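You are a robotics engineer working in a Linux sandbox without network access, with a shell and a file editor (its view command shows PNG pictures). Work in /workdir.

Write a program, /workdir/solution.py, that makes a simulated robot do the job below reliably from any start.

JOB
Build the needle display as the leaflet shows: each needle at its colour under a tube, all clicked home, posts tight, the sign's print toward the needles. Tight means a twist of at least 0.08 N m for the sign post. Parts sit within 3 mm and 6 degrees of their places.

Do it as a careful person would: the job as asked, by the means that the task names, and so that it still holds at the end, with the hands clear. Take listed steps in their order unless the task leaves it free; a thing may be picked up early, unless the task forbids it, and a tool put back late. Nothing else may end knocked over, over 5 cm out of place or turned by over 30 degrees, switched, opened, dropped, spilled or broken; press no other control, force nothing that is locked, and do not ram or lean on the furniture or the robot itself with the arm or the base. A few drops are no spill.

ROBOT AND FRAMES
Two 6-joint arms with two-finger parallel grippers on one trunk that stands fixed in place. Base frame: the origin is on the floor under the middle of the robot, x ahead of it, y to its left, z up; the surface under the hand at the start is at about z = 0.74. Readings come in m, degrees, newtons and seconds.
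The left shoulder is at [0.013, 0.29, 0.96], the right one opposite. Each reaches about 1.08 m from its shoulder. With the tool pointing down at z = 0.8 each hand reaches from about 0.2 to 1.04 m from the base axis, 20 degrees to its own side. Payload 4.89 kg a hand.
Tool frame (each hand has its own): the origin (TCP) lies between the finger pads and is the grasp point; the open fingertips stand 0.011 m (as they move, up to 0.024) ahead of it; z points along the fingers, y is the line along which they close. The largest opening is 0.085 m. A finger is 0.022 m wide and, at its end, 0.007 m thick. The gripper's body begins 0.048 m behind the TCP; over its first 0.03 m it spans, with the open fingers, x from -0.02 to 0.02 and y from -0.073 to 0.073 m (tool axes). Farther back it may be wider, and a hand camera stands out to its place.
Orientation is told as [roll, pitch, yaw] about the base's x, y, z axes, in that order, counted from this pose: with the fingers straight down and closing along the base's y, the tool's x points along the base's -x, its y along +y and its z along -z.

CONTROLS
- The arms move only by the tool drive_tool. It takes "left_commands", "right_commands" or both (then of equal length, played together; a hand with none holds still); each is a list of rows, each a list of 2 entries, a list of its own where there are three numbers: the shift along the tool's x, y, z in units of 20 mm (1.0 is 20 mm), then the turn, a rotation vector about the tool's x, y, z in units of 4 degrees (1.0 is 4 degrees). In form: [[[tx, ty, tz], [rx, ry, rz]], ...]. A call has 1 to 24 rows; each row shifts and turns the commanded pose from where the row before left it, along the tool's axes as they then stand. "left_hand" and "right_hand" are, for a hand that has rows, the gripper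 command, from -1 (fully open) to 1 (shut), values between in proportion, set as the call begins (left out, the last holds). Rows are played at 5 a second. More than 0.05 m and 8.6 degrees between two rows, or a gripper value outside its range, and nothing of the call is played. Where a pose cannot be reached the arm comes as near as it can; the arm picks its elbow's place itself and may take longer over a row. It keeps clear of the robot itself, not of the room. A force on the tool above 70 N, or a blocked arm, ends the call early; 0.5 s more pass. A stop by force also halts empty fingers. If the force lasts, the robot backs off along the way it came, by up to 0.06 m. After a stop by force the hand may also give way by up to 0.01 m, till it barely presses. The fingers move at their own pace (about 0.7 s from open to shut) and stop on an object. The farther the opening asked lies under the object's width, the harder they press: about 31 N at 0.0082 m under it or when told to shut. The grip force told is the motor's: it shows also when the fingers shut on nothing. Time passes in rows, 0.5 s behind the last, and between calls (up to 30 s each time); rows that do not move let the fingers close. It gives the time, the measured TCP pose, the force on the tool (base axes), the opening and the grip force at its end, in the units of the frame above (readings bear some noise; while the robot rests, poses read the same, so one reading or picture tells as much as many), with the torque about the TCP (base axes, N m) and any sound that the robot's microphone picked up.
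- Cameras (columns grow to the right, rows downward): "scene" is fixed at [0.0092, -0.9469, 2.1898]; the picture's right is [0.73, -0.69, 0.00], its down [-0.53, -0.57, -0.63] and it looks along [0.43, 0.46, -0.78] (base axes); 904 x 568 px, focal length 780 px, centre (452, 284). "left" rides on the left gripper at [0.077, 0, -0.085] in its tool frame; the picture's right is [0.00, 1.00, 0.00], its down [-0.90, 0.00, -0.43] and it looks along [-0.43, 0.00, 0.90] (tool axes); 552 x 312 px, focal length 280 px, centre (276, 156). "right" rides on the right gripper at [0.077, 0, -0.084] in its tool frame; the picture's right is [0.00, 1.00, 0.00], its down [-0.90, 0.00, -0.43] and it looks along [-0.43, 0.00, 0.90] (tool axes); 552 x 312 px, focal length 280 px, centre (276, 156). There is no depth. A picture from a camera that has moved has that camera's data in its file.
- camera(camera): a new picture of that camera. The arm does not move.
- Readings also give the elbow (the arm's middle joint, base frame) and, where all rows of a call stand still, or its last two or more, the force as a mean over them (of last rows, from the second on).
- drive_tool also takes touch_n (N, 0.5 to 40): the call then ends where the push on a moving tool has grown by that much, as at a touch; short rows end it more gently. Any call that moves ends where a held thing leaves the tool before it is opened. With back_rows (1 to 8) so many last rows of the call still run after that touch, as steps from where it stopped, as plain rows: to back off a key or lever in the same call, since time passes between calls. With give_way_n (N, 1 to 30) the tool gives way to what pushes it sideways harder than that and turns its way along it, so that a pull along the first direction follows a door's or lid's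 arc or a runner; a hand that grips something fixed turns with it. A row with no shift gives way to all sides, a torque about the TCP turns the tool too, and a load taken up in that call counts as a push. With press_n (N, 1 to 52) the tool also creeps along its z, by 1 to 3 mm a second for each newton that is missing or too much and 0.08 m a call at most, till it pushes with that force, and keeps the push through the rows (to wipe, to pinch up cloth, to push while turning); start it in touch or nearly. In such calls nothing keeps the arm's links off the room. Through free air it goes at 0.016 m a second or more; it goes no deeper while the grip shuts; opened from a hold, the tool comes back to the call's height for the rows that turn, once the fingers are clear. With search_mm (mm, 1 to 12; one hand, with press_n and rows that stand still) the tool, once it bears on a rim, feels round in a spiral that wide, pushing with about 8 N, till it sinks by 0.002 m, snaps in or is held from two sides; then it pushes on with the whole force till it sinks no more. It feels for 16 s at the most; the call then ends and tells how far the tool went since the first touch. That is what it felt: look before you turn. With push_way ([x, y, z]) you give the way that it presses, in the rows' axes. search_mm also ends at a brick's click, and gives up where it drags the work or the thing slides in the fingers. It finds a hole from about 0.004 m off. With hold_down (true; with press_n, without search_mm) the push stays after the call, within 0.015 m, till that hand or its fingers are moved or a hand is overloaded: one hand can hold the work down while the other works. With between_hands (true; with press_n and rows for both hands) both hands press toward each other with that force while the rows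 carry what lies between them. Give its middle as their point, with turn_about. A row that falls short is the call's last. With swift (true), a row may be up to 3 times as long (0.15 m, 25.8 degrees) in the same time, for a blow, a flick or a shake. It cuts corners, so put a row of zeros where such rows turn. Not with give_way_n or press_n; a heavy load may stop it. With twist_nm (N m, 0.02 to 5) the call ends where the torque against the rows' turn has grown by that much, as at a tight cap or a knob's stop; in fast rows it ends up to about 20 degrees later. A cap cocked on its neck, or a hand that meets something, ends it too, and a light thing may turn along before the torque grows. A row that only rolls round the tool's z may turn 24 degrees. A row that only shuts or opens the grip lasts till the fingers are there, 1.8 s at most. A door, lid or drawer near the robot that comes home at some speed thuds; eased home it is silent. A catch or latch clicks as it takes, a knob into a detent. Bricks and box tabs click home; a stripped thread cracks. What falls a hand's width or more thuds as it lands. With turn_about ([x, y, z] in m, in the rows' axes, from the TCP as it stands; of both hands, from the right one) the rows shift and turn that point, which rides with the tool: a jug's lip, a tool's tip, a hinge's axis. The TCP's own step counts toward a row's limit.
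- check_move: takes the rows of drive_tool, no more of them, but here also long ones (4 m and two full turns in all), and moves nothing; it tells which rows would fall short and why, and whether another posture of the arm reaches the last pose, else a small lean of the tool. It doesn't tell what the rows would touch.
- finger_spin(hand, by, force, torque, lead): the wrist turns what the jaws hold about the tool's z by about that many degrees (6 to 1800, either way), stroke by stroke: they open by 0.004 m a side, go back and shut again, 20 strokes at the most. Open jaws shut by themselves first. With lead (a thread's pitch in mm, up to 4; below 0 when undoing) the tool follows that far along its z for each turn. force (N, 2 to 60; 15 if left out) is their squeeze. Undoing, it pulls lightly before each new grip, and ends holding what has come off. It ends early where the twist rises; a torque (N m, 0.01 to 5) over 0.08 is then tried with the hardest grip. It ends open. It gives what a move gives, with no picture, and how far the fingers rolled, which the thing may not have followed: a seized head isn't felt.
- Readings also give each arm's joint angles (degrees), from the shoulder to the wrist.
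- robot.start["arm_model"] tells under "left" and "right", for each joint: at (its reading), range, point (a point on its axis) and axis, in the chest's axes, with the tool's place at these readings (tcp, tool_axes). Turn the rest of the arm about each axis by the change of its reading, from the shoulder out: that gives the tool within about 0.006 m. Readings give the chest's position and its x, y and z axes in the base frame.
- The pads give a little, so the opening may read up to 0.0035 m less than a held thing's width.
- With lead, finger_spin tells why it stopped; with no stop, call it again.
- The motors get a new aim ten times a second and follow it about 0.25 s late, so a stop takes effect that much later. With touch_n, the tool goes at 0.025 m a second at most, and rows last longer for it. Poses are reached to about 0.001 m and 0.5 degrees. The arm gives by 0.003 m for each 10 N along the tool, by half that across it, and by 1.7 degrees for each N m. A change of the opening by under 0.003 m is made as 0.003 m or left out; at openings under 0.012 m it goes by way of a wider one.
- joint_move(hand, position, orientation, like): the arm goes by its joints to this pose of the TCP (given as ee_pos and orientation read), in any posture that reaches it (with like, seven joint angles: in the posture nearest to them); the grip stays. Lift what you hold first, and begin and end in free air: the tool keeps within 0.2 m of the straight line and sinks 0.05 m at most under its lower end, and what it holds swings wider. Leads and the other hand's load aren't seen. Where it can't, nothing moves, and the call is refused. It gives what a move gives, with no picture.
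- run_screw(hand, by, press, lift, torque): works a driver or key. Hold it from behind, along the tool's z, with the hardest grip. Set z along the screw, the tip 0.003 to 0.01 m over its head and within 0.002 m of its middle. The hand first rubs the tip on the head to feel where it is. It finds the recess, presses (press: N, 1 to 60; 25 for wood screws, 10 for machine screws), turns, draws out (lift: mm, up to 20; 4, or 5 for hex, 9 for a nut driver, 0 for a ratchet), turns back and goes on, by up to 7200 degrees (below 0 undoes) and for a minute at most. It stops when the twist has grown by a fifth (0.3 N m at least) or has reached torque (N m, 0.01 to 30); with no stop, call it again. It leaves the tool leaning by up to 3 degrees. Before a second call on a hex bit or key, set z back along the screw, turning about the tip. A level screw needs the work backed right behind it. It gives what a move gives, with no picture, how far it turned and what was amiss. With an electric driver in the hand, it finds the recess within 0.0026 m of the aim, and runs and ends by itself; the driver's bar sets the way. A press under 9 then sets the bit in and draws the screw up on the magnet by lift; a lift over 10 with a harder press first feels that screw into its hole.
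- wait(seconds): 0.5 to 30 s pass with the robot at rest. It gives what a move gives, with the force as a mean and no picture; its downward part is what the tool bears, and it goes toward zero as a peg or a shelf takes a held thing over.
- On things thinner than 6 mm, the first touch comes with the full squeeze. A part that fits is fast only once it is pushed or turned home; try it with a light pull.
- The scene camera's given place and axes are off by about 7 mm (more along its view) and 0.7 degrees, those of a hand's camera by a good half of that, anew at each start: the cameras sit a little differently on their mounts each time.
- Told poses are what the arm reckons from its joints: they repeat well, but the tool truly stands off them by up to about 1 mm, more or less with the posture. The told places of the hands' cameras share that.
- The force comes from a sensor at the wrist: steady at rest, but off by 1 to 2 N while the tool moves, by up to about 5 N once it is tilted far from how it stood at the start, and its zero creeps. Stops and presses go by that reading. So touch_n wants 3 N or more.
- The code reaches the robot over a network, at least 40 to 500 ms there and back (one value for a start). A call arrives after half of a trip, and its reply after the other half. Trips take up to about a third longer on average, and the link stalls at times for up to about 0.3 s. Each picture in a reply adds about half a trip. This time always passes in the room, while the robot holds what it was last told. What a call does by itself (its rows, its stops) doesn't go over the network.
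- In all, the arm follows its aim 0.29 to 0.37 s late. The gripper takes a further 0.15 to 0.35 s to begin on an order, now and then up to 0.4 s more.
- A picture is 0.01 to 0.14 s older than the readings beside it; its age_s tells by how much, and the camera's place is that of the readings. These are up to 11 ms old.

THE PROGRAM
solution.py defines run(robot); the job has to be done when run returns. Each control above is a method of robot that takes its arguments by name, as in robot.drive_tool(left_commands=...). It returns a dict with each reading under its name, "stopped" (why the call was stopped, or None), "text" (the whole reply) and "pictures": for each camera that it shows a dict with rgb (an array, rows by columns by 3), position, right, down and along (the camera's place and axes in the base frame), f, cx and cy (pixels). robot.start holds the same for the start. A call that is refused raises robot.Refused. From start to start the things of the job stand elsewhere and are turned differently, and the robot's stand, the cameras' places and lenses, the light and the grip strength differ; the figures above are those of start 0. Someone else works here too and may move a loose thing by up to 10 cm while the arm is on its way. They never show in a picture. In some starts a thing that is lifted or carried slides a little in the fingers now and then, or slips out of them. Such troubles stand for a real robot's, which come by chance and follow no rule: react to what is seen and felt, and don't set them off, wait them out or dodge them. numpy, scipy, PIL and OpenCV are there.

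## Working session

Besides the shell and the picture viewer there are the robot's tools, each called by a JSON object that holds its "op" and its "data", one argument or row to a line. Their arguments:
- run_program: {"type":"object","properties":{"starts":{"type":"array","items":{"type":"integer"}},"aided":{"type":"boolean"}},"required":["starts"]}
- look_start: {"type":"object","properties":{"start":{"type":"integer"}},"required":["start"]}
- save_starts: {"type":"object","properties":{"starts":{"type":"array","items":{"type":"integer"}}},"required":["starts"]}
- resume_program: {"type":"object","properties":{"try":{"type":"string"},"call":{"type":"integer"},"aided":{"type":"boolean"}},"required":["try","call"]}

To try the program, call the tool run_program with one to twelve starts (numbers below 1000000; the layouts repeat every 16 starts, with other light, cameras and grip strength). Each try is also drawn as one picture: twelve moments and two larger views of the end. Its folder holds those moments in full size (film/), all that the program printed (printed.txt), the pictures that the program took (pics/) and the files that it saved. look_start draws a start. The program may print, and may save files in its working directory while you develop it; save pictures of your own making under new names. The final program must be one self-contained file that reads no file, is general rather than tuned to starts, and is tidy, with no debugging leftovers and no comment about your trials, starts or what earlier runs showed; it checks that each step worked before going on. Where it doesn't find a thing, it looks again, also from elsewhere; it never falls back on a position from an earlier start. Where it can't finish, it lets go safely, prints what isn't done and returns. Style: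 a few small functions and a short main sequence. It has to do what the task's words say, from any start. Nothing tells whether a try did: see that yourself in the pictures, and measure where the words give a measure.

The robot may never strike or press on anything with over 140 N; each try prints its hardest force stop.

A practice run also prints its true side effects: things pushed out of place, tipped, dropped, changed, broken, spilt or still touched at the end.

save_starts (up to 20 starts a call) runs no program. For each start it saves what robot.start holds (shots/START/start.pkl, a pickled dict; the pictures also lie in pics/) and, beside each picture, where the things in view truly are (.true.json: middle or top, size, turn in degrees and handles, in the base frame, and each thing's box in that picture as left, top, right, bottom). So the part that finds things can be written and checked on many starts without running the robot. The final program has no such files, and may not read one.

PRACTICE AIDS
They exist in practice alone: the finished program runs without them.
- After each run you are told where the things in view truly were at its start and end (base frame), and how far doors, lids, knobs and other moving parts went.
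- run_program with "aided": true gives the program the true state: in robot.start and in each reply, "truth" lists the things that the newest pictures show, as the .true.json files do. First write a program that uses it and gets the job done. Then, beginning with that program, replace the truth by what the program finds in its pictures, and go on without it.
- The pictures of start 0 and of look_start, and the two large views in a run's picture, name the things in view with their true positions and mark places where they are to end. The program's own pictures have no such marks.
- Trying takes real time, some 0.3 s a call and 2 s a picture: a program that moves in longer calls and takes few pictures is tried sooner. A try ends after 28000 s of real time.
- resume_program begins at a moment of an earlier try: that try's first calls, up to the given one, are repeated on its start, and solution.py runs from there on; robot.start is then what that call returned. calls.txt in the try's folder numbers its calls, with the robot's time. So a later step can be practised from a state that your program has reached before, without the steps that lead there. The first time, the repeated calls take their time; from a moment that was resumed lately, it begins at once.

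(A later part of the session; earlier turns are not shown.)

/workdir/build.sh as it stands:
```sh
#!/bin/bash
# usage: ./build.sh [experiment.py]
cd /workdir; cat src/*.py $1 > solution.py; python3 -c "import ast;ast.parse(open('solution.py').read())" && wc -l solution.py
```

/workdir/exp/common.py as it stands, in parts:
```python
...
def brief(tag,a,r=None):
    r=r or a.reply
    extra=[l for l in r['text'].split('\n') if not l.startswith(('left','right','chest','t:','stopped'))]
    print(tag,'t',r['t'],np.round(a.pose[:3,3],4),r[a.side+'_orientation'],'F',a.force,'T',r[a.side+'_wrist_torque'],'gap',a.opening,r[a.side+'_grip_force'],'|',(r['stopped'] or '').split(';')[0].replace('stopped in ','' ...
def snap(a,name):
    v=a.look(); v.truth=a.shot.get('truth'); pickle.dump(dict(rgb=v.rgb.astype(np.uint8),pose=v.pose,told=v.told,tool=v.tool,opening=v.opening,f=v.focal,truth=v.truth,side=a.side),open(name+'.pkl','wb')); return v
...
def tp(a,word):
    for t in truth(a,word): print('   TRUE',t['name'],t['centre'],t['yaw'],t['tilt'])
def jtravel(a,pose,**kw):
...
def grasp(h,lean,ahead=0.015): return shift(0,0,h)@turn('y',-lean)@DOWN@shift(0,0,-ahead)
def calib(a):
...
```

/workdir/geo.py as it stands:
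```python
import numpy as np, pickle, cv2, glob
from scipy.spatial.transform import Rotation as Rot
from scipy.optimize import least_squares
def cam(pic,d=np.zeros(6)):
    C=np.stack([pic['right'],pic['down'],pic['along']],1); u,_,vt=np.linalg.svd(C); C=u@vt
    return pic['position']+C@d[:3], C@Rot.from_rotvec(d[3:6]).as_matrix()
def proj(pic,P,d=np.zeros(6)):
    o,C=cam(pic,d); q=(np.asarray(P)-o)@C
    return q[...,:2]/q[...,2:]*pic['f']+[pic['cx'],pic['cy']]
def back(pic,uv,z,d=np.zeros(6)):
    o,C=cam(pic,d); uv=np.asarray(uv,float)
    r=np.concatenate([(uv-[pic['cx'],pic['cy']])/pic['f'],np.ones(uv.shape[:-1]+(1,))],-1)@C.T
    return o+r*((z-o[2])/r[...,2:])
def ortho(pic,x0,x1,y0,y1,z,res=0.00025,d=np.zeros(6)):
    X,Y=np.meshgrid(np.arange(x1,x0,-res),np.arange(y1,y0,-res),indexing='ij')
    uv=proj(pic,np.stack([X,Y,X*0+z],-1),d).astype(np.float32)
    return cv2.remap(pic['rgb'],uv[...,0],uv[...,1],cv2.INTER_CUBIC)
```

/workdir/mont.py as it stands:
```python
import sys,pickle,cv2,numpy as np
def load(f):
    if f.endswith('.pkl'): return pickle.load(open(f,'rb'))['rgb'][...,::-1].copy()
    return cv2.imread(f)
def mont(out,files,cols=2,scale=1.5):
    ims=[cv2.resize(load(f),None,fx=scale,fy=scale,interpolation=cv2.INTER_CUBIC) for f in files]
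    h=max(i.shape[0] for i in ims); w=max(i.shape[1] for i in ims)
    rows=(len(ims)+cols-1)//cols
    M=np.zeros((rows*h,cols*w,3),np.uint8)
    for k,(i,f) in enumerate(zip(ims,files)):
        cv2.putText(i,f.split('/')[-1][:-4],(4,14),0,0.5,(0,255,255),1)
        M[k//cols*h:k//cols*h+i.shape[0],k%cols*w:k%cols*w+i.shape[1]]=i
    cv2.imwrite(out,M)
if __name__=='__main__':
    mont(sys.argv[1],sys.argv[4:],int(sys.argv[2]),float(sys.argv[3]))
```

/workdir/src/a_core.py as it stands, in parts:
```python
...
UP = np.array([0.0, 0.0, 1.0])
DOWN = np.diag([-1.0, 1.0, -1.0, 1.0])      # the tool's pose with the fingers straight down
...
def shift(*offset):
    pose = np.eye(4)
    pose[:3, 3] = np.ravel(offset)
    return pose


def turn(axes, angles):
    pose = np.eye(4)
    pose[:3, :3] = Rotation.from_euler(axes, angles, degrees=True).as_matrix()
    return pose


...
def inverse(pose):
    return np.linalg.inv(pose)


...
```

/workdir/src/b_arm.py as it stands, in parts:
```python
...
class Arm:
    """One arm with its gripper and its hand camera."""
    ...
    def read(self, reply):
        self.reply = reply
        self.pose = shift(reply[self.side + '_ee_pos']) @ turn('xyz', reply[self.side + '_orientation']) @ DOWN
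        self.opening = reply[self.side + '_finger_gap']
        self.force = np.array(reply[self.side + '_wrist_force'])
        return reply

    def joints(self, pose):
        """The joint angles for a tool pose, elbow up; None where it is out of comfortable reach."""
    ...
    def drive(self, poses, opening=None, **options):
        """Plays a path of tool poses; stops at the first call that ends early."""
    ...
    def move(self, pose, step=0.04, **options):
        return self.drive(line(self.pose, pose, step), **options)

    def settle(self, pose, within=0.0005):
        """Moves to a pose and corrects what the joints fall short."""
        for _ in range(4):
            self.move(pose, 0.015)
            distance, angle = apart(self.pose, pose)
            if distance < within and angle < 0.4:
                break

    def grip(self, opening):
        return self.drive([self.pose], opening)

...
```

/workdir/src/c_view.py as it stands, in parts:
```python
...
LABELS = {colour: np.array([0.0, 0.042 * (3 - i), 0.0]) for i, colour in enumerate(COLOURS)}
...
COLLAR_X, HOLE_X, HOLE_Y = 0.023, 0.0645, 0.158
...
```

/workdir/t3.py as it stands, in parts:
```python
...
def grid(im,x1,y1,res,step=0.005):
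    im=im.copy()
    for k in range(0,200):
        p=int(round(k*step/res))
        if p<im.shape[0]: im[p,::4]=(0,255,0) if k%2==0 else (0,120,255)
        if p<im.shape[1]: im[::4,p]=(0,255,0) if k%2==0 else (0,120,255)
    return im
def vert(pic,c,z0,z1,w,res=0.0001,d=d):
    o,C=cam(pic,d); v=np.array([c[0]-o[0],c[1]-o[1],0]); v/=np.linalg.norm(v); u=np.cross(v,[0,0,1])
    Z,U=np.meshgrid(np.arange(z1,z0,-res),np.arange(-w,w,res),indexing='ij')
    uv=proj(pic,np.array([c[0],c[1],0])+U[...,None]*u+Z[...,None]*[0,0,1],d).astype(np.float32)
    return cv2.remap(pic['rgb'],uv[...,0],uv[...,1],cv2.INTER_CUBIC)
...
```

```bash
cd /workdir
cat > exp/e3.py <<'EOF'
def ins(a,name,word,P,press,depth=0.015,search=3):
    jtravel(a,shift(0,0,0.06)@P); a.settle(shift(0,0,depth)@P); brief('over',a); snap(a,name+'o')
    print('  target',np.round(P[:3,3],4))
    a.move(shift(0,0,-0.004)@P,0.002,touch_n=4); brief('touch',a)
    a.drive([a.pose]*3,press_n=press,search_mm=search,push_way=list(a.pose[:3,:3].T@-UP)); brief('search',a); snap(a,name+'i')
def pick(a,P,part,op):
    jtravel(a,shift(-0.02,0,0.07)@P,opening=op); a.move(shift(0,0,0.02)@P,0.02); a.settle(P)
    inh=inverse(a.pose)@part; a.grip(0); brief('shut',a); a.move(shift(0,0,0.02)@P,0.005); a.move(shift(-0.02,0,0.07)@P); brief('lift',a); return inh
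def run(robot):
    L,R=Arm(robot,'left'),Arm(robot,'right')
    jtravel(R,shift(0.6,-0.5,1.0)@DOWN); calib(L)
    jtravel(L,shift(0.6,0.5,1.0)@DOWN); calib(R)
    for col,c,lean,off in (('orange',(0.832,-0.331),0,0),('blue',(0.831,-0.376),25,0.002)):
        part=shift(*c,0.752); inh=pick(R,part@grasp(0.06,lean,0.01),part,0.04)
        ins(R,col,'tube',R.base@shift(LABELS[col]+[COLLAR_X+off,0,0])@inverse(inh),20)
        R.move(shift(0,0,0.004)@R.pose,0.001,touch_n=4); brief('pull',R)
        R.grip(0.04); R.move(shift(0,0,0.08)@R.pose); snap(R,col+'d')
    for k,(c,lean,az) in enumerate((((0.924,-0.303),35,35),((0.954,-0.355),10,0))):
        part=shift(*c,0.745); inh=pick(R,part@grasp(0.09,lean,0.01),part,0.035)
        seat=R.base@shift(HOLE_X,HOLE_Y*(1-2*k),-0.006)
        jtravel(R,shift(0.8,-0.2,0.97)@DOWN)
        ins(R,'post%d'%k,'post',seat@turn('z',az)@inverse(inh),8,0.012)
        R.grip(0.035); R.move(shift(-0.02,0,0.07)@R.pose); snap(R,'post%dd'%k); tp(R,'post')
        a=R if k else L
        if not k: jtravel(R,shift(0.6,-0.5,1.0)@DOWN)
        P=a.base@shift(HOLE_X,HOLE_Y*(1-2*k),-0.006)@grasp(0.09,0,0.01)
        jtravel(a,shift(-0.03,0,0.06)@P,opening=0.035); a.move(shift(0,0,0.03)@P); a.settle(P)
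        for _ in range(3):
            a.read(robot.finger_spin(hand=a.side,by=1800,force=25,torque=0.15,lead=1.0)); brief('spin',a)
            if a.reply['stopped']: break
        a.move(shift(-0.01,0,0.06)@a.pose); snap(a,'post%ds'%k); tp(a,'post')
        if not k: jtravel(L,shift(0.6,0.5,1.0)@DOWN)
    part=shift(0.665,0.033,0.74)@turn('z',14); R.move(shift(0,0,0.03)@R.pose); jtravel(R,shift(0.7,-0.1,0.95)@DOWN)
    inh=pick(R,part@turn('z',90)@grasp(0.02,20,0.01),part,0.04)
    R.move(shift(0,0,0.12)@R.pose); snap(R,'signh'); tp(R,'sign')
    ins(R,'sign','sign',R.base@shift(HOLE_X,0,0.095)@inverse(inh),25,0.02); tp(R,'sign')
    R.move(shift(0,0,0.004)@R.pose,0.001,touch_n=5); brief('pull',R)
    R.grip(0.04); R.move(shift(-0.01,0,0.04)@R.pose); snap(R,'signd'); tp(R,'sign')
EOF
./build.sh "exp/common.py exp/e3.py"
```

```text
349 solution.py
```

{"op": "run_program", "data": {
  "starts": [13],
  "aided": true
}}

```text
start 13: the program ran to its end; ended at 465 s after 141 calls; force stops 0; side effects: none; picture: runs/007_start13/film.png
truly, at the start (base frame, m): header sign middle [0.665, 0.033, 0.757], turned -76.0 degrees; white sample needle middle [0.867, 0.371, 0.779], turned -85.0 degrees; pink sample needle middle [0.813, 0.344, 0.779], turned -85.0 degrees; yellow sample needle middle [0.871, 0.326, 0.779], turned -85.0 degrees; green sample needle middle [0.805, 0.434, 0.779], turned -85.0 degrees; blue sample needle middle [0.817, 0.299, 0.779], turned -85.0 degrees; purple sample needle middle [0.809, 0.389, 0.779], turned -85.0 degrees; orange sample needle middle [0.863, 0.416, 0.779], turned -85.0 degrees; cover tube middle [0.627, -0.214, 0.752], turned 125.0 degrees; cover tube middle [0.619, -0.274, 0.752], turned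 71.0 degrees; cover tube middle [0.677, -0.298, 0.752], turned -97.0 degrees; cover tube middle [0.711, -0.464, 0.752], turned 140.0 degrees; cover tube middle [0.832, -0.331, 0.789], turned -91.0 degrees; cover tube middle [0.831, -0.376, 0.789], turned -91.0 degrees; cover tube middle [0.83, -0.448, 0.764], turned 82.0 degrees; sign post middle [0.924, -0.303, 0.805], turned -60.0 degrees
truly, at the end (base frame, m): header sign middle [0.878, 0.0, 0.876], turned -90.0 degrees; white sample needle middle [0.867, 0.371, 0.779], turned -85.0 degrees; pink sample needle middle [0.813, 0.344, 0.779], turned -85.0 degrees; yellow sample needle middle [0.871, 0.326, 0.779], turned -85.0 degrees; green sample needle middle [0.805, 0.434, 0.779], turned -85.0 degrees; blue sample needle middle [0.817, 0.299, 0.779], turned -85.0 degrees; purple sample needle middle [0.809, 0.389, 0.779], turned -85.0 degrees; orange sample needle middle [0.863, 0.416, 0.779], turned -85.0 degrees; cover tube middle [0.627, -0.214, 0.752], turned 125.0 degrees; cover tube middle [0.619, -0.274, 0.752], turned 71.0 degrees; cover tube middle [0.677, -0.298, 0.752], turned -97.0 degrees; cover tube middle [0.711, -0.464, 0.752], turned 140.0 degrees; cover tube middle [0.775, -0.074, 0.777], turned -178.0 degrees; cover tube middle [0.836, -0.042, 0.802], turned -90.0 degrees; cover tube middle [0.83, -0.448, 0.764], turned 82.0 degrees; sign post middle [0.877, 0.158, 0.815], turned -22.0 degrees
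torque asked for ['fingers rolled: 381.0', 'strokes: 5']
   TRUE sign post [0.877, 0.158, 0.815] -22.0 0
shut t 266.4 [ 0.9526 -0.3545  0.8454] [-0.1, -10.1, 0.3] F [-1.  -1.   0.2] T [0.08, -0.14, 0.02] gap 0.0161 28.2 |  []
lift t 269.1 [ 0.9319 -0.3556  0.9148] [0.2, -9.8, -0.2] F [-0.1  0.1 -0.2] T [-0.03, 0.0, -0.02] gap 0.0161 28.3 |  []
over t 276.7 [ 0.8774 -0.1577  0.8726] [0.0, -10.0, 0.3] F [-0.1 -0.5  0.1] T [0.04, -0.01, 0.02] gap 0.0161 28.7 |  []
  target [ 0.8778 -0.1575  0.8601]
touch t 279.3 [ 0.8772 -0.158   0.8592] [0.0, -10.1, 0.4] F [-0.6 -0.1  0.8] T [-0.02, -0.06, 0.0] gap 0.0161 29.5 | row 9 (right hand): TOUCH []
search t 284.4 [ 0.8769 -0.1582  0.8592] [0.1, -10.7, 0.4] F [1.1 0.6 0.3] T [0.03, 0.04, 0.01] gap 0.0161 28.6 | row 3 (right hand): it sank and bears again, or is held from two sides ['the right tool went since the first touch: [-0.0003, -0.0002, -0.0001]']
   TRUE sign post [0.877, 0.158, 0.815] -22.0 0
spin t 358.9 [ 0.8784 -0.1577  0.8572] [0.4, -0.4, -140.0] F [-0.5  0.3  0.8] T [-0.05, -0.08, 0.01] gap 0.0248 0.0 |  ['fingers rolled: 1040.0', 'strokes: 7']
spin t 415.5 [ 0.8786 -0.1587  0.8556] [0.2, 0.1, 93.2] F [-0.9 -0.1  0.7] T [0.01, -0.14, 0.0] gap 0.0248 0.0 | the twist at the wrist rose to the torque asked for ['fingers rolled: 406.0', 'strokes: 6']
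   TRUE sign post [0.877, 0.158, 0.815] -22.0 0
shut t 430.1 [0.6656 0.0297 0.7695] [0.2, -20.5, 104.0] F [ 0.7 -0.2  0.4] T [0.05, 0.08, 0.03] gap 0.02 29.1 |  []
lift t 432.9 [0.6459 0.0293 0.8395] [0.0, -20.2, 104.0] F [ 0.7 -1.  -1. ] T [0.07, 0.08, 0.03] gap 0.02 28.5 |  []
   TRUE header sign [0.645, 0.033, 0.947] -76.0 0
   TRUE sign post [0.877, 0.158, 0.815] -22.0 0
over t 439.0 [ 0.8788 -0.0034  0.9101] [0.3, -19.8, 90.1] F [ 0.7 -0.6 -0.2] T [-0.03, 0.07, 0.03] gap 0.02 29.0 |  []
  target [ 0.8786 -0.0033  0.89  ]
touch t 442.7 [ 0.8785 -0.003   0.8888] [0.2, -20.4, 90.2] F [ 0.1 -0.9  1.4] T [-0.03, 0.04, 0.01] gap 0.02 28.9 | row 13 (right hand): TOUCH []
search t 460.0 [ 0.879  -0.0037  0.8882] [0.7, -20.7, 90.6] F [-3.3  1.4  6.9] T [0.06, 0.12, -0.57] gap 0.02 28.3 |  ['the right tool went since the first touch: [0.0004, -0.0006, -0.0005]']
   TRUE header sign [0.878, 0.0, 0.876] -90.0 1
   TRUE sign post [0.877, 0.158, 0.815] -22.0 0
pull t 462.0 [ 0.8791 -0.0039  0.8883] [1.0, -20.7, 90.5] F [-1.8  1.9  1. ] T [0.16, 0.1, -0.28] gap 0.02 29.2 |  []
   TRUE header sign [0.878, 0.0, 0.876] -90.0 0
   TRUE sign post [0.877, 0.158, 0.815] -22.0 0
```

```bash
cd /workdir; D=runs/007_start13; head -26 $D/printed.txt | grep -vE "^(lift)" | cut -c1-270;  python3 mont.py view/a.png 3 1.0 $D/orangeo.pkl $D/orangei.pkl $D/oranged.pkl $D/blued.pkl $D/signh.pkl $D/signd.pkl
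```

```text
left [-0.00082  0.00138  0.00275  0.00704  0.01006 -0.00251] [ 8.1287e-01 -5.7000e-04  7.6511e-01] 0.02152408352775622 4 0.05908119690738421
right [ 0.0004  -0.00012 -0.00127  0.00864 -0.00729  0.00295] [ 8.1436e-01 -2.1000e-04  7.6556e-01] 0.1262543774003369 4 0.0702518367626087
shut t 44.3 [ 0.8323 -0.3309  0.8211] [-0.3, 0.1, 0.2] F [-0.8 -0.2  0.8] T [0.01, -0.11, 0.01] gap 0.0248 28.9 |  []
over t 53.5 [ 0.8378 -0.1257  0.8494] [-0.5, -0.1, 0.3] F [-0.5 -0.2  1.1] T [0.01, -0.08, 0.01] gap 0.0248 28.7 |  []
  target [ 0.8379 -0.126   0.8348]
touch t 55.8 [ 0.8371 -0.1259  0.839 ] [-0.5, 0.1, 0.3] F [-1.5  0.2  1.2] T [0.0, -0.06, 0.01] gap 0.0248 28.7 | row 8 (right hand): TOUCH []
search t 59.4 [ 0.8368 -0.1264  0.8329] [0.2, 0.2, 0.3] F [-2.7  0.2  1.9] T [0.03, -0.02, -0.01] gap 0.0248 28.7 | row 3 (right hand): it sank and bears again, or is held from two sides ['the right tool went since the first touch: [-0.0009, -0.0003, -0.0064]', 'heard: 
pull t 61.3 [ 0.8366 -0.1264  0.8329] [0.2, 0.1, 0.3] F [-2.4  0.3 -0.7] T [-0.07, -0.12, 0.01] gap 0.0248 28.9 | row 5 (right hand): TOUCH []
shut t 72.4 [ 0.8267 -0.3763  0.8212] [0.1, -25.0, -0.4] F [-0.4  0.   0.5] T [0.0, -0.01, 0.01] gap 0.0248 28.4 |  []
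over t 82.0 [ 0.8352 -0.0432  0.8494] [0.4, -24.9, -0.7] F [-0.5 -0.1  0.9] T [0.0, 0.02, -0.01] gap 0.0248 28.6 |  []
  target [ 0.8352 -0.0426  0.8348]
touch t 84.2 [ 0.8358 -0.0426  0.8414] [0.4, -24.9, -0.1] F [-0.1  0.1  2. ] T [-0.01, 0.03, 0.0] gap 0.0248 28.7 | row 8 (right hand): TOUCH []
search t 90.7 [ 0.8316 -0.0422  0.8333] [0.0, -24.9, 0.0] F [ 0.  -0.2  2.1] T [0.02, -0.02, 0.01] gap 0.0248 29.0 | row 3 (right hand): it sank and bears again, or is held from two sides ['the right tool went since the first touch: [-0.0042, 0.0006, -0.0081]', 'heard: 
pull t 92.5 [ 0.8317 -0.0422  0.8333] [0.0, -24.9, 0.0] F [-1.3 -0.2 -1.2] T [0.0, 0.03, 0.01] gap 0.0248 29.2 | row 5 (right hand): TOUCH []
shut t 101.7 [ 0.9183 -0.3032  0.8429] [0.0, -35.0, 0.0] F [-0.2  0.   0.5] T [-0.03, 0.03, -0.03] gap 0.0161 29.1 |  []
over t 111.5 [0.8738 0.1549 0.8692] [0.4, -35.2, 35.0] F [ 0.5 -0.8  0.2] T [0.02, 0.12, 0.06] gap 0.0161 28.1 |  []
  target [0.874  0.1546 0.8576]
touch t 113.9 [0.8737 0.1547 0.8571] [0.1, -34.8, 35.2] F [ 0.9 -0.6  1.8] T [0.03, 0.15, 0.09] gap 0.0161 28.9 | row 8 (right hand): TOUCH []
search t 122.7 [0.8723 0.1546 0.8573] [0.1, -35.3, 34.6] F [ 0.2 -0.3  1.5] T [0.02, 0.06, 0.06] gap 0.0161 29.3 | row 3 (right hand): it sank and bears again, or is held from two sides ['the right tool went since the first touch: [-0.0013, 0.0, -0.0001]']
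   TRUE sign post [0.877, 0.158, 0.819] -26.0 0
spin t 205.6 [0.8765 0.1584 0.8565] [-0.2, 0.6, -159.5] F [ 0.  -0.1  0.3] T [0.02, 0.01, 0.01] gap 0.0248 0.0 |  ['fingers rolled: 1060.0', 'strokes: 7']
spin t 252.3 [0.8762 0.1586 0.8562] [0.2, -0.3, -7.2] F [ 0.5 -0.8 -0.2] T [0.11, 0.07, 0.01] gap 0.0244 0.0 | the twist at the wrist rose to the torque asked for ['fingers rolled: 381.0', 'strokes: 5']
   TRUE sign post [0.877, 0.158, 0.815] -22.0 0
```

View /workdir/view/a.png

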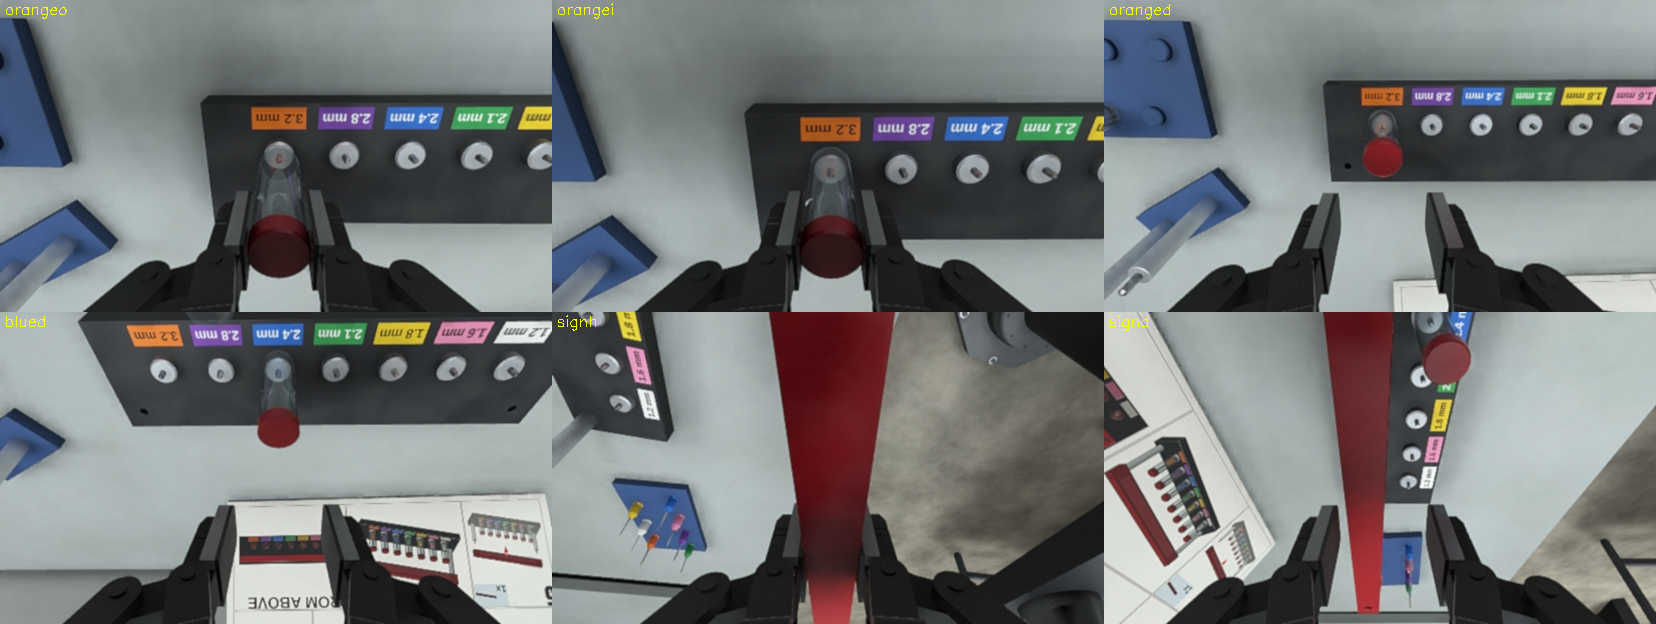

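```bash
cd /workdir; D=runs/007_start13; grep -oE "heard[^']*" $D/printed.txt; tail -12 $D/calls.txt | tr '\n' ';'
cat > exp/e4.py <<'EOF'
def run(robot):
    L,R=Arm(robot,'left'),Arm(robot,'right')
    way=list(R.pose[:3,:3].T@-UP)
    for f in (10,18,26,34,42):
        R.drive([R.pose]*10,press_n=f,push_way=way); brief('press%d'%f,R); snap(R,'x'); tp(R,'sign')
    R.move(shift(0,0,0.006)@R.pose,0.001,touch_n=6); brief('pull',R); snap(R,'x'); tp(R,'sign')
EOF
./build.sh "exp/common.py exp/e4.py"
```

```text
heard: snap
heard: snap
130 434.4 s camera;131 436.7 s drive_tool;132 438.1 s drive_tool;133 439.0 s drive_tool;134 439.1 s camera;135 442.7 s drive_tool;136 460.0 s drive_tool;137 460.1 s camera;138 462.0 s drive_tool;139 463.3 s drive_tool;140 464.5 s drive_tool;141 464.6 s camera;317 solution.py
```

{"op": "resume_program", "data": {
  "try": "007_start13",
  "call": 135,
  "aided": true
}}

```text
start 13: the program ran to its end; ended at 459 s after 12 calls; force stops 0; side effects: sd sign is still touched; picture: runs/008_start13/film.png
truly, at the start (base frame, m): header sign middle [0.665, 0.033, 0.757], turned -76.0 degrees; white sample needle middle [0.867, 0.371, 0.779], turned -85.0 degrees; pink sample needle middle [0.813, 0.344, 0.779], turned -85.0 degrees; yellow sample needle middle [0.871, 0.326, 0.779], turned -85.0 degrees; green sample needle middle [0.805, 0.434, 0.779], turned -85.0 degrees; blue sample needle middle [0.817, 0.299, 0.779], turned -85.0 degrees; purple sample needle middle [0.809, 0.389, 0.779], turned -85.0 degrees; orange sample needle middle [0.863, 0.416, 0.779], turned -85.0 degrees; cover tube middle [0.627, -0.214, 0.752], turned 125.0 degrees; cover tube middle [0.619, -0.274, 0.752], turned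 71.0 degrees; cover tube middle [0.677, -0.298, 0.752], turned -97.0 degrees; cover tube middle [0.711, -0.464, 0.752], turned 140.0 degrees; cover tube middle [0.832, -0.331, 0.789], turned -91.0 degrees; cover tube middle [0.831, -0.376, 0.789], turned -91.0 degrees; cover tube middle [0.83, -0.448, 0.764], turned 82.0 degrees; sign post middle [0.924, -0.303, 0.805], turned -60.0 degrees
truly, at the end (base frame, m): header sign middle [0.878, 0.0, 0.876], turned -90.0 degrees; white sample needle middle [0.867, 0.371, 0.779], turned -85.0 degrees; pink sample needle middle [0.813, 0.344, 0.779], turned -85.0 degrees; yellow sample needle middle [0.871, 0.326, 0.779], turned -85.0 degrees; green sample needle middle [0.805, 0.434, 0.779], turned -85.0 degrees; blue sample needle middle [0.817, 0.299, 0.779], turned -85.0 degrees; purple sample needle middle [0.809, 0.389, 0.779], turned -85.0 degrees; orange sample needle middle [0.863, 0.416, 0.779], turned -85.0 degrees; cover tube middle [0.627, -0.214, 0.752], turned 125.0 degrees; cover tube middle [0.619, -0.274, 0.752], turned 71.0 degrees; cover tube middle [0.677, -0.298, 0.752], turned -97.0 degrees; cover tube middle [0.711, -0.464, 0.752], turned 140.0 degrees; cover tube middle [0.775, -0.074, 0.777], turned -178.0 degrees; cover tube middle [0.836, -0.042, 0.802], turned -90.0 degrees; cover tube middle [0.83, -0.448, 0.764], turned 82.0 degrees; sign post middle [0.878, -0.158, 0.815], turned -60.0 degrees
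press10 t 445.5 [ 0.8784 -0.0032  0.8887] [-0.1, -20.4, 90.3] F [-1.1 -1.2  7.9] T [0.24, 0.17, 0.06] gap 0.02 28.7 |  []
   TRUE header sign [0.878, 0.001, 0.876] -90.0 0
   TRUE sign post [0.877, 0.158, 0.815] -22.0 0
press18 t 448.4 [ 0.8784 -0.0032  0.8887] [-0.2, -20.3, 90.3] F [-1.9 -1.6 15.9] T [0.22, 0.24, -0.01] gap 0.02 29.0 |  []
   TRUE header sign [0.878, 0.001, 0.876] -90.0 0
   TRUE sign post [0.877, 0.158, 0.815] -22.0 0
press26 t 451.4 [ 0.8784 -0.0032  0.8887] [-0.3, -20.3, 90.4] F [-2.8 -1.2 23.7] T [0.16, 0.32, 0.13] gap 0.02 28.3 |  []
   TRUE header sign [0.878, 0.001, 0.876] -90.0 0
   TRUE sign post [0.877, 0.158, 0.815] -22.0 0
press34 t 454.3 [ 0.8784 -0.0032  0.8885] [-0.5, -20.5, 90.4] F [-4.3 -1.3 31.5] T [0.15, 0.28, -0.02] gap 0.02 29.0 |  []
   TRUE header sign [0.878, 0.001, 0.876] -90.0 0
   TRUE sign post [0.877, 0.158, 0.815] -22.0 0
press42 t 457.1 [ 0.8785 -0.0033  0.8754] [-0.5, -20.6, 90.5] F [-5.4 -2.1 33.4] T [0.23, 0.33, 0.02] gap 0.02 29.2 |  []
   TRUE header sign [0.878, 0.0, 0.876] -90.0 0
   TRUE sign post [0.877, 0.158, 0.815] -22.0 0
pull t 458.4 [ 0.8784 -0.0033  0.8754] [-0.3, -20.6, 90.4] F [-0.9 -0.7  1.2] T [0.2, 0.03, 0.01] gap 0.02 29.1 | row 3 (right hand): TOUCH []
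   TRUE header sign [0.878, 0.0, 0.876] -90.0 0
   TRUE sign post [0.877, 0.158, 0.815] -22.0 0
```

```bash
cd /workdir; cat > exp/e4.py <<'EOF'
def run(robot):
    L,R=Arm(robot,'left'),Arm(robot,'right')
    L.camera_error=np.array([-0.00082,0.00138,0.00275,0.00704,0.01006,-0.00251])
    jtravel(L,shift(0.78,0.19,0.90)@turn('y',-45)@DOWN); snap(L,'side')
    way=list(R.pose[:3,:3].T@-UP)
    R.drive([R.pose]*10,press_n=25,push_way=way); brief('press',R)
    for k in range(8):
        R.move(shift(0,0,0.002)@R.pose); brief('up',R)
        if R.force[2]<-10: break
    snap(L,'side2'); tp(L,'sign')
EOF
./build.sh "exp/common.py exp/e4.py"
```

```text
321 solution.py
```

{"op": "resume_program", "data": {
  "try": "007_start13",
  "call": 135,
  "aided": true
}}

```text
start 13: the program ran to its end; ended at 456 s after 12 calls; force stops 0; side effects: sd sign is still touched; picture: runs/009_start13/film.png
truly, at the start (base frame, m): header sign middle [0.665, 0.033, 0.757], turned -76.0 degrees; white sample needle middle [0.867, 0.371, 0.779], turned -85.0 degrees; pink sample needle middle [0.813, 0.344, 0.779], turned -85.0 degrees; yellow sample needle middle [0.871, 0.326, 0.779], turned -85.0 degrees; green sample needle middle [0.805, 0.434, 0.779], turned -85.0 degrees; blue sample needle middle [0.817, 0.299, 0.779], turned -85.0 degrees; purple sample needle middle [0.809, 0.389, 0.779], turned -85.0 degrees; orange sample needle middle [0.863, 0.416, 0.779], turned -85.0 degrees; cover tube middle [0.627, -0.214, 0.752], turned 125.0 degrees; cover tube middle [0.619, -0.274, 0.752], turned 71.0 degrees; cover tube middle [0.677, -0.298, 0.752], turned -97.0 degrees; cover tube middle [0.711, -0.464, 0.752], turned 140.0 degrees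; cover tube middle [0.832, -0.331, 0.789], turned -91.0 degrees; cover tube middle [0.831, -0.376, 0.789], turned -91.0 degrees; cover tube middle [0.83, -0.448, 0.764], turned 82.0 degrees; sign post middle [0.924, -0.303, 0.805], turned -60.0 degrees
truly, at the end (base frame, m): header sign middle [0.878, 0.001, 0.877], turned -90.0 degrees; white sample needle middle [0.867, 0.371, 0.779], turned -85.0 degrees; pink sample needle middle [0.813, 0.344, 0.779], turned -85.0 degrees; yellow sample needle middle [0.871, 0.326, 0.779], turned -85.0 degrees; blue sample needle middle [0.817, 0.299, 0.779], turned -85.0 degrees; purple sample needle middle [0.809, 0.389, 0.779], turned -85.0 degrees; orange sample needle middle [0.863, 0.416, 0.779], turned -85.0 degrees; cover tube middle [0.627, -0.214, 0.752], turned 125.0 degrees; cover tube middle [0.619, -0.274, 0.752], turned 71.0 degrees; cover tube middle [0.677, -0.298, 0.752], turned -97.0 degrees; cover tube middle [0.711, -0.464, 0.752], turned 140.0 degrees; cover tube middle [0.775, -0.074, 0.777], turned -178.0 degrees; cover tube middle [0.836, -0.042, 0.802], turned -90.0 degrees; cover tube middle [0.83, -0.448, 0.764], turned 82.0 degrees; sign post middle [0.877, 0.158, 0.815], turned -22.0 degrees; sign post middle [0.878, -0.158, 0.815], turned -60.0 degrees
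press t 448.3 [ 0.8785 -0.0031  0.8887] [-0.3, -20.3, 90.4] F [-2.8 -0.9 23.2] T [0.1, 0.28, -0.07] gap 0.02 28.6 |  []
up t 449.3 [ 0.8785 -0.0031  0.8887] [-0.3, -20.3, 90.3] F [-3.1 -0.8 20.2] T [0.07, 0.2, -0.03] gap 0.02 28.6 |  []
up t 450.2 [ 0.8785 -0.0031  0.8887] [-0.2, -20.3, 90.3] F [-2.7 -0.9 17.1] T [0.1, 0.14, -0.08] gap 0.02 28.8 |  []
up t 451.3 [ 0.8785 -0.0031  0.8887] [-0.2, -20.3, 90.3] F [-2.1 -0.7 13.5] T [0.12, 0.16, -0.04] gap 0.02 29.3 |  []
up t 452.3 [ 0.8785 -0.0031  0.8887] [-0.2, -20.3, 90.3] F [-1.6 -0.9 10.5] T [0.14, 0.13, 0.04] gap 0.02 28.5 |  []
up t 453.2 [ 0.8785 -0.0031  0.8887] [-0.1, -20.3, 90.3] F [-1.9 -0.8  7.4] T [0.13, 0.04, 0.07] gap 0.02 28.3 |  []
up t 454.2 [ 0.8785 -0.0031  0.8887] [-0.1, -20.3, 90.3] F [-1.1 -0.8  3.7] T [0.21, 0.05, -0.02] gap 0.02 28.9 |  []
up t 455.2 [ 0.8785 -0.0031  0.8887] [0.0, -20.3, 90.2] F [-0.6 -0.8  1.4] T [0.16, 0.04, 0.01] gap 0.02 28.4 |  []
up t 456.1 [ 0.8784 -0.003   0.8899] [0.0, -19.8, 90.2] F [ 0.   0.  -0.5] T [-0.08, 0.04, 0.01] gap 0.02 28.9 |  []
   TRUE header sign [0.878, 0.001, 0.877] -90.0 0
   TRUE sign post [0.877, 0.158, 0.815] -22.0 0
```

```bash
cd /workdir; cat > t5.py <<'EOF'
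from t3 import *
a=cv2.resize(L('runs/009_start13/side.pkl')['rgb'],None,fx=2,fy=2,interpolation=cv2.INTER_CUBIC)
b=grid(vert(L('runs/002_start0/posts_side.pkl'),(0.954,-0.354),0.745,0.8698,0.02,0.0002,d=np.array([-0.00092,-0.00096,0.00088,-0.00483,0.00573,-0.00854])),0,0,0.0002)[:624]
cv2.imwrite('view/a.png',np.hstack([a,b])[...,::-1])
EOF
python3 t5.py && echo ok
```

```text
ok
```

View /workdir/view/a.png

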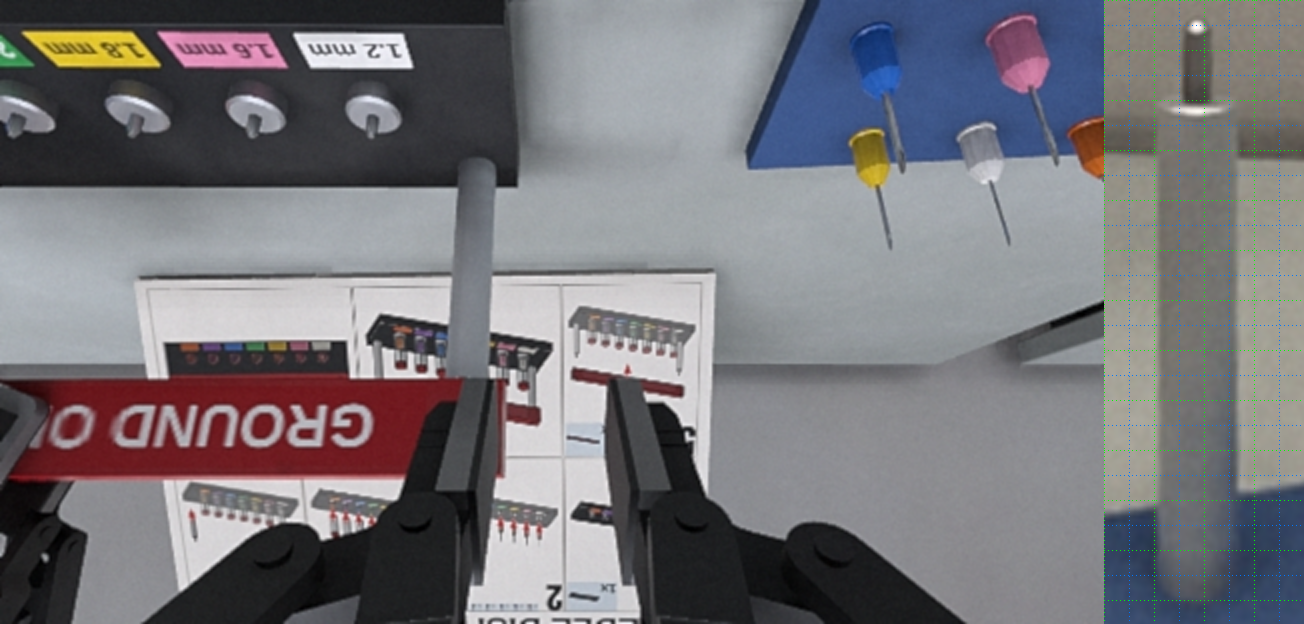

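```bash
cd /workdir
cat > exp/e5.py <<'EOF'
def gaze(point,dist,head,lean):
    ray=np.array([-np.sin(np.radians(18)),0,np.cos(np.radians(18))])
    return shift(point)@turn('z',head)@turn('y',-lean)@DOWN@shift(-np.array([0.077,0,-0.085])-dist*ray)
def run(robot):
    L,R=Arm(robot,'left'),Arm(robot,'right')
    jtravel(R,shift(0.55,-0.55,1.02)@DOWN); calib(L)
    def views(a,tag,specs):
        for k,(x,y,dist,head) in enumerate(specs):
            for lean in (5,15,25,35):
                P=gaze([x,y,0.75],dist,head,lean)
                if a.joints(P) is not None: break
            else: continue
            jtravel(a,P); snap(a,'%s%d'%(tag,k))
    views(L,'n',[(0.80,0.32,0.28,0),(0.80,0.32,0.28,70),(0.80,0.32,0.28,-70),(0.70,0.05,0.30,0),(0.70,0.05,0.30,-150),(0.88,0.05,0.36,0)])
    jtravel(L,shift(0.55,0.55,1.02)@DOWN); calib(R)
    views(R,'t',[(0.70,-0.05,0.30,0),(0.70,-0.25,0.30,0),(0.70,-0.45,0.30,0),(0.78,-0.42,0.30,-70),(0.78,-0.28,0.30,70),(0.90,-0.25,0.33,0),(0.90,-0.42,0.33,0),(0.93,-0.30,0.33,40)])
    pickle.dump(dict(L=(L.camera_error,L.base),R=(R.camera_error,R.base),truth=robot.start['truth']),open('cal.pkl','wb'))
EOF
./build.sh "exp/common.py exp/e5.py"
```

```text
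328 solution.py
```

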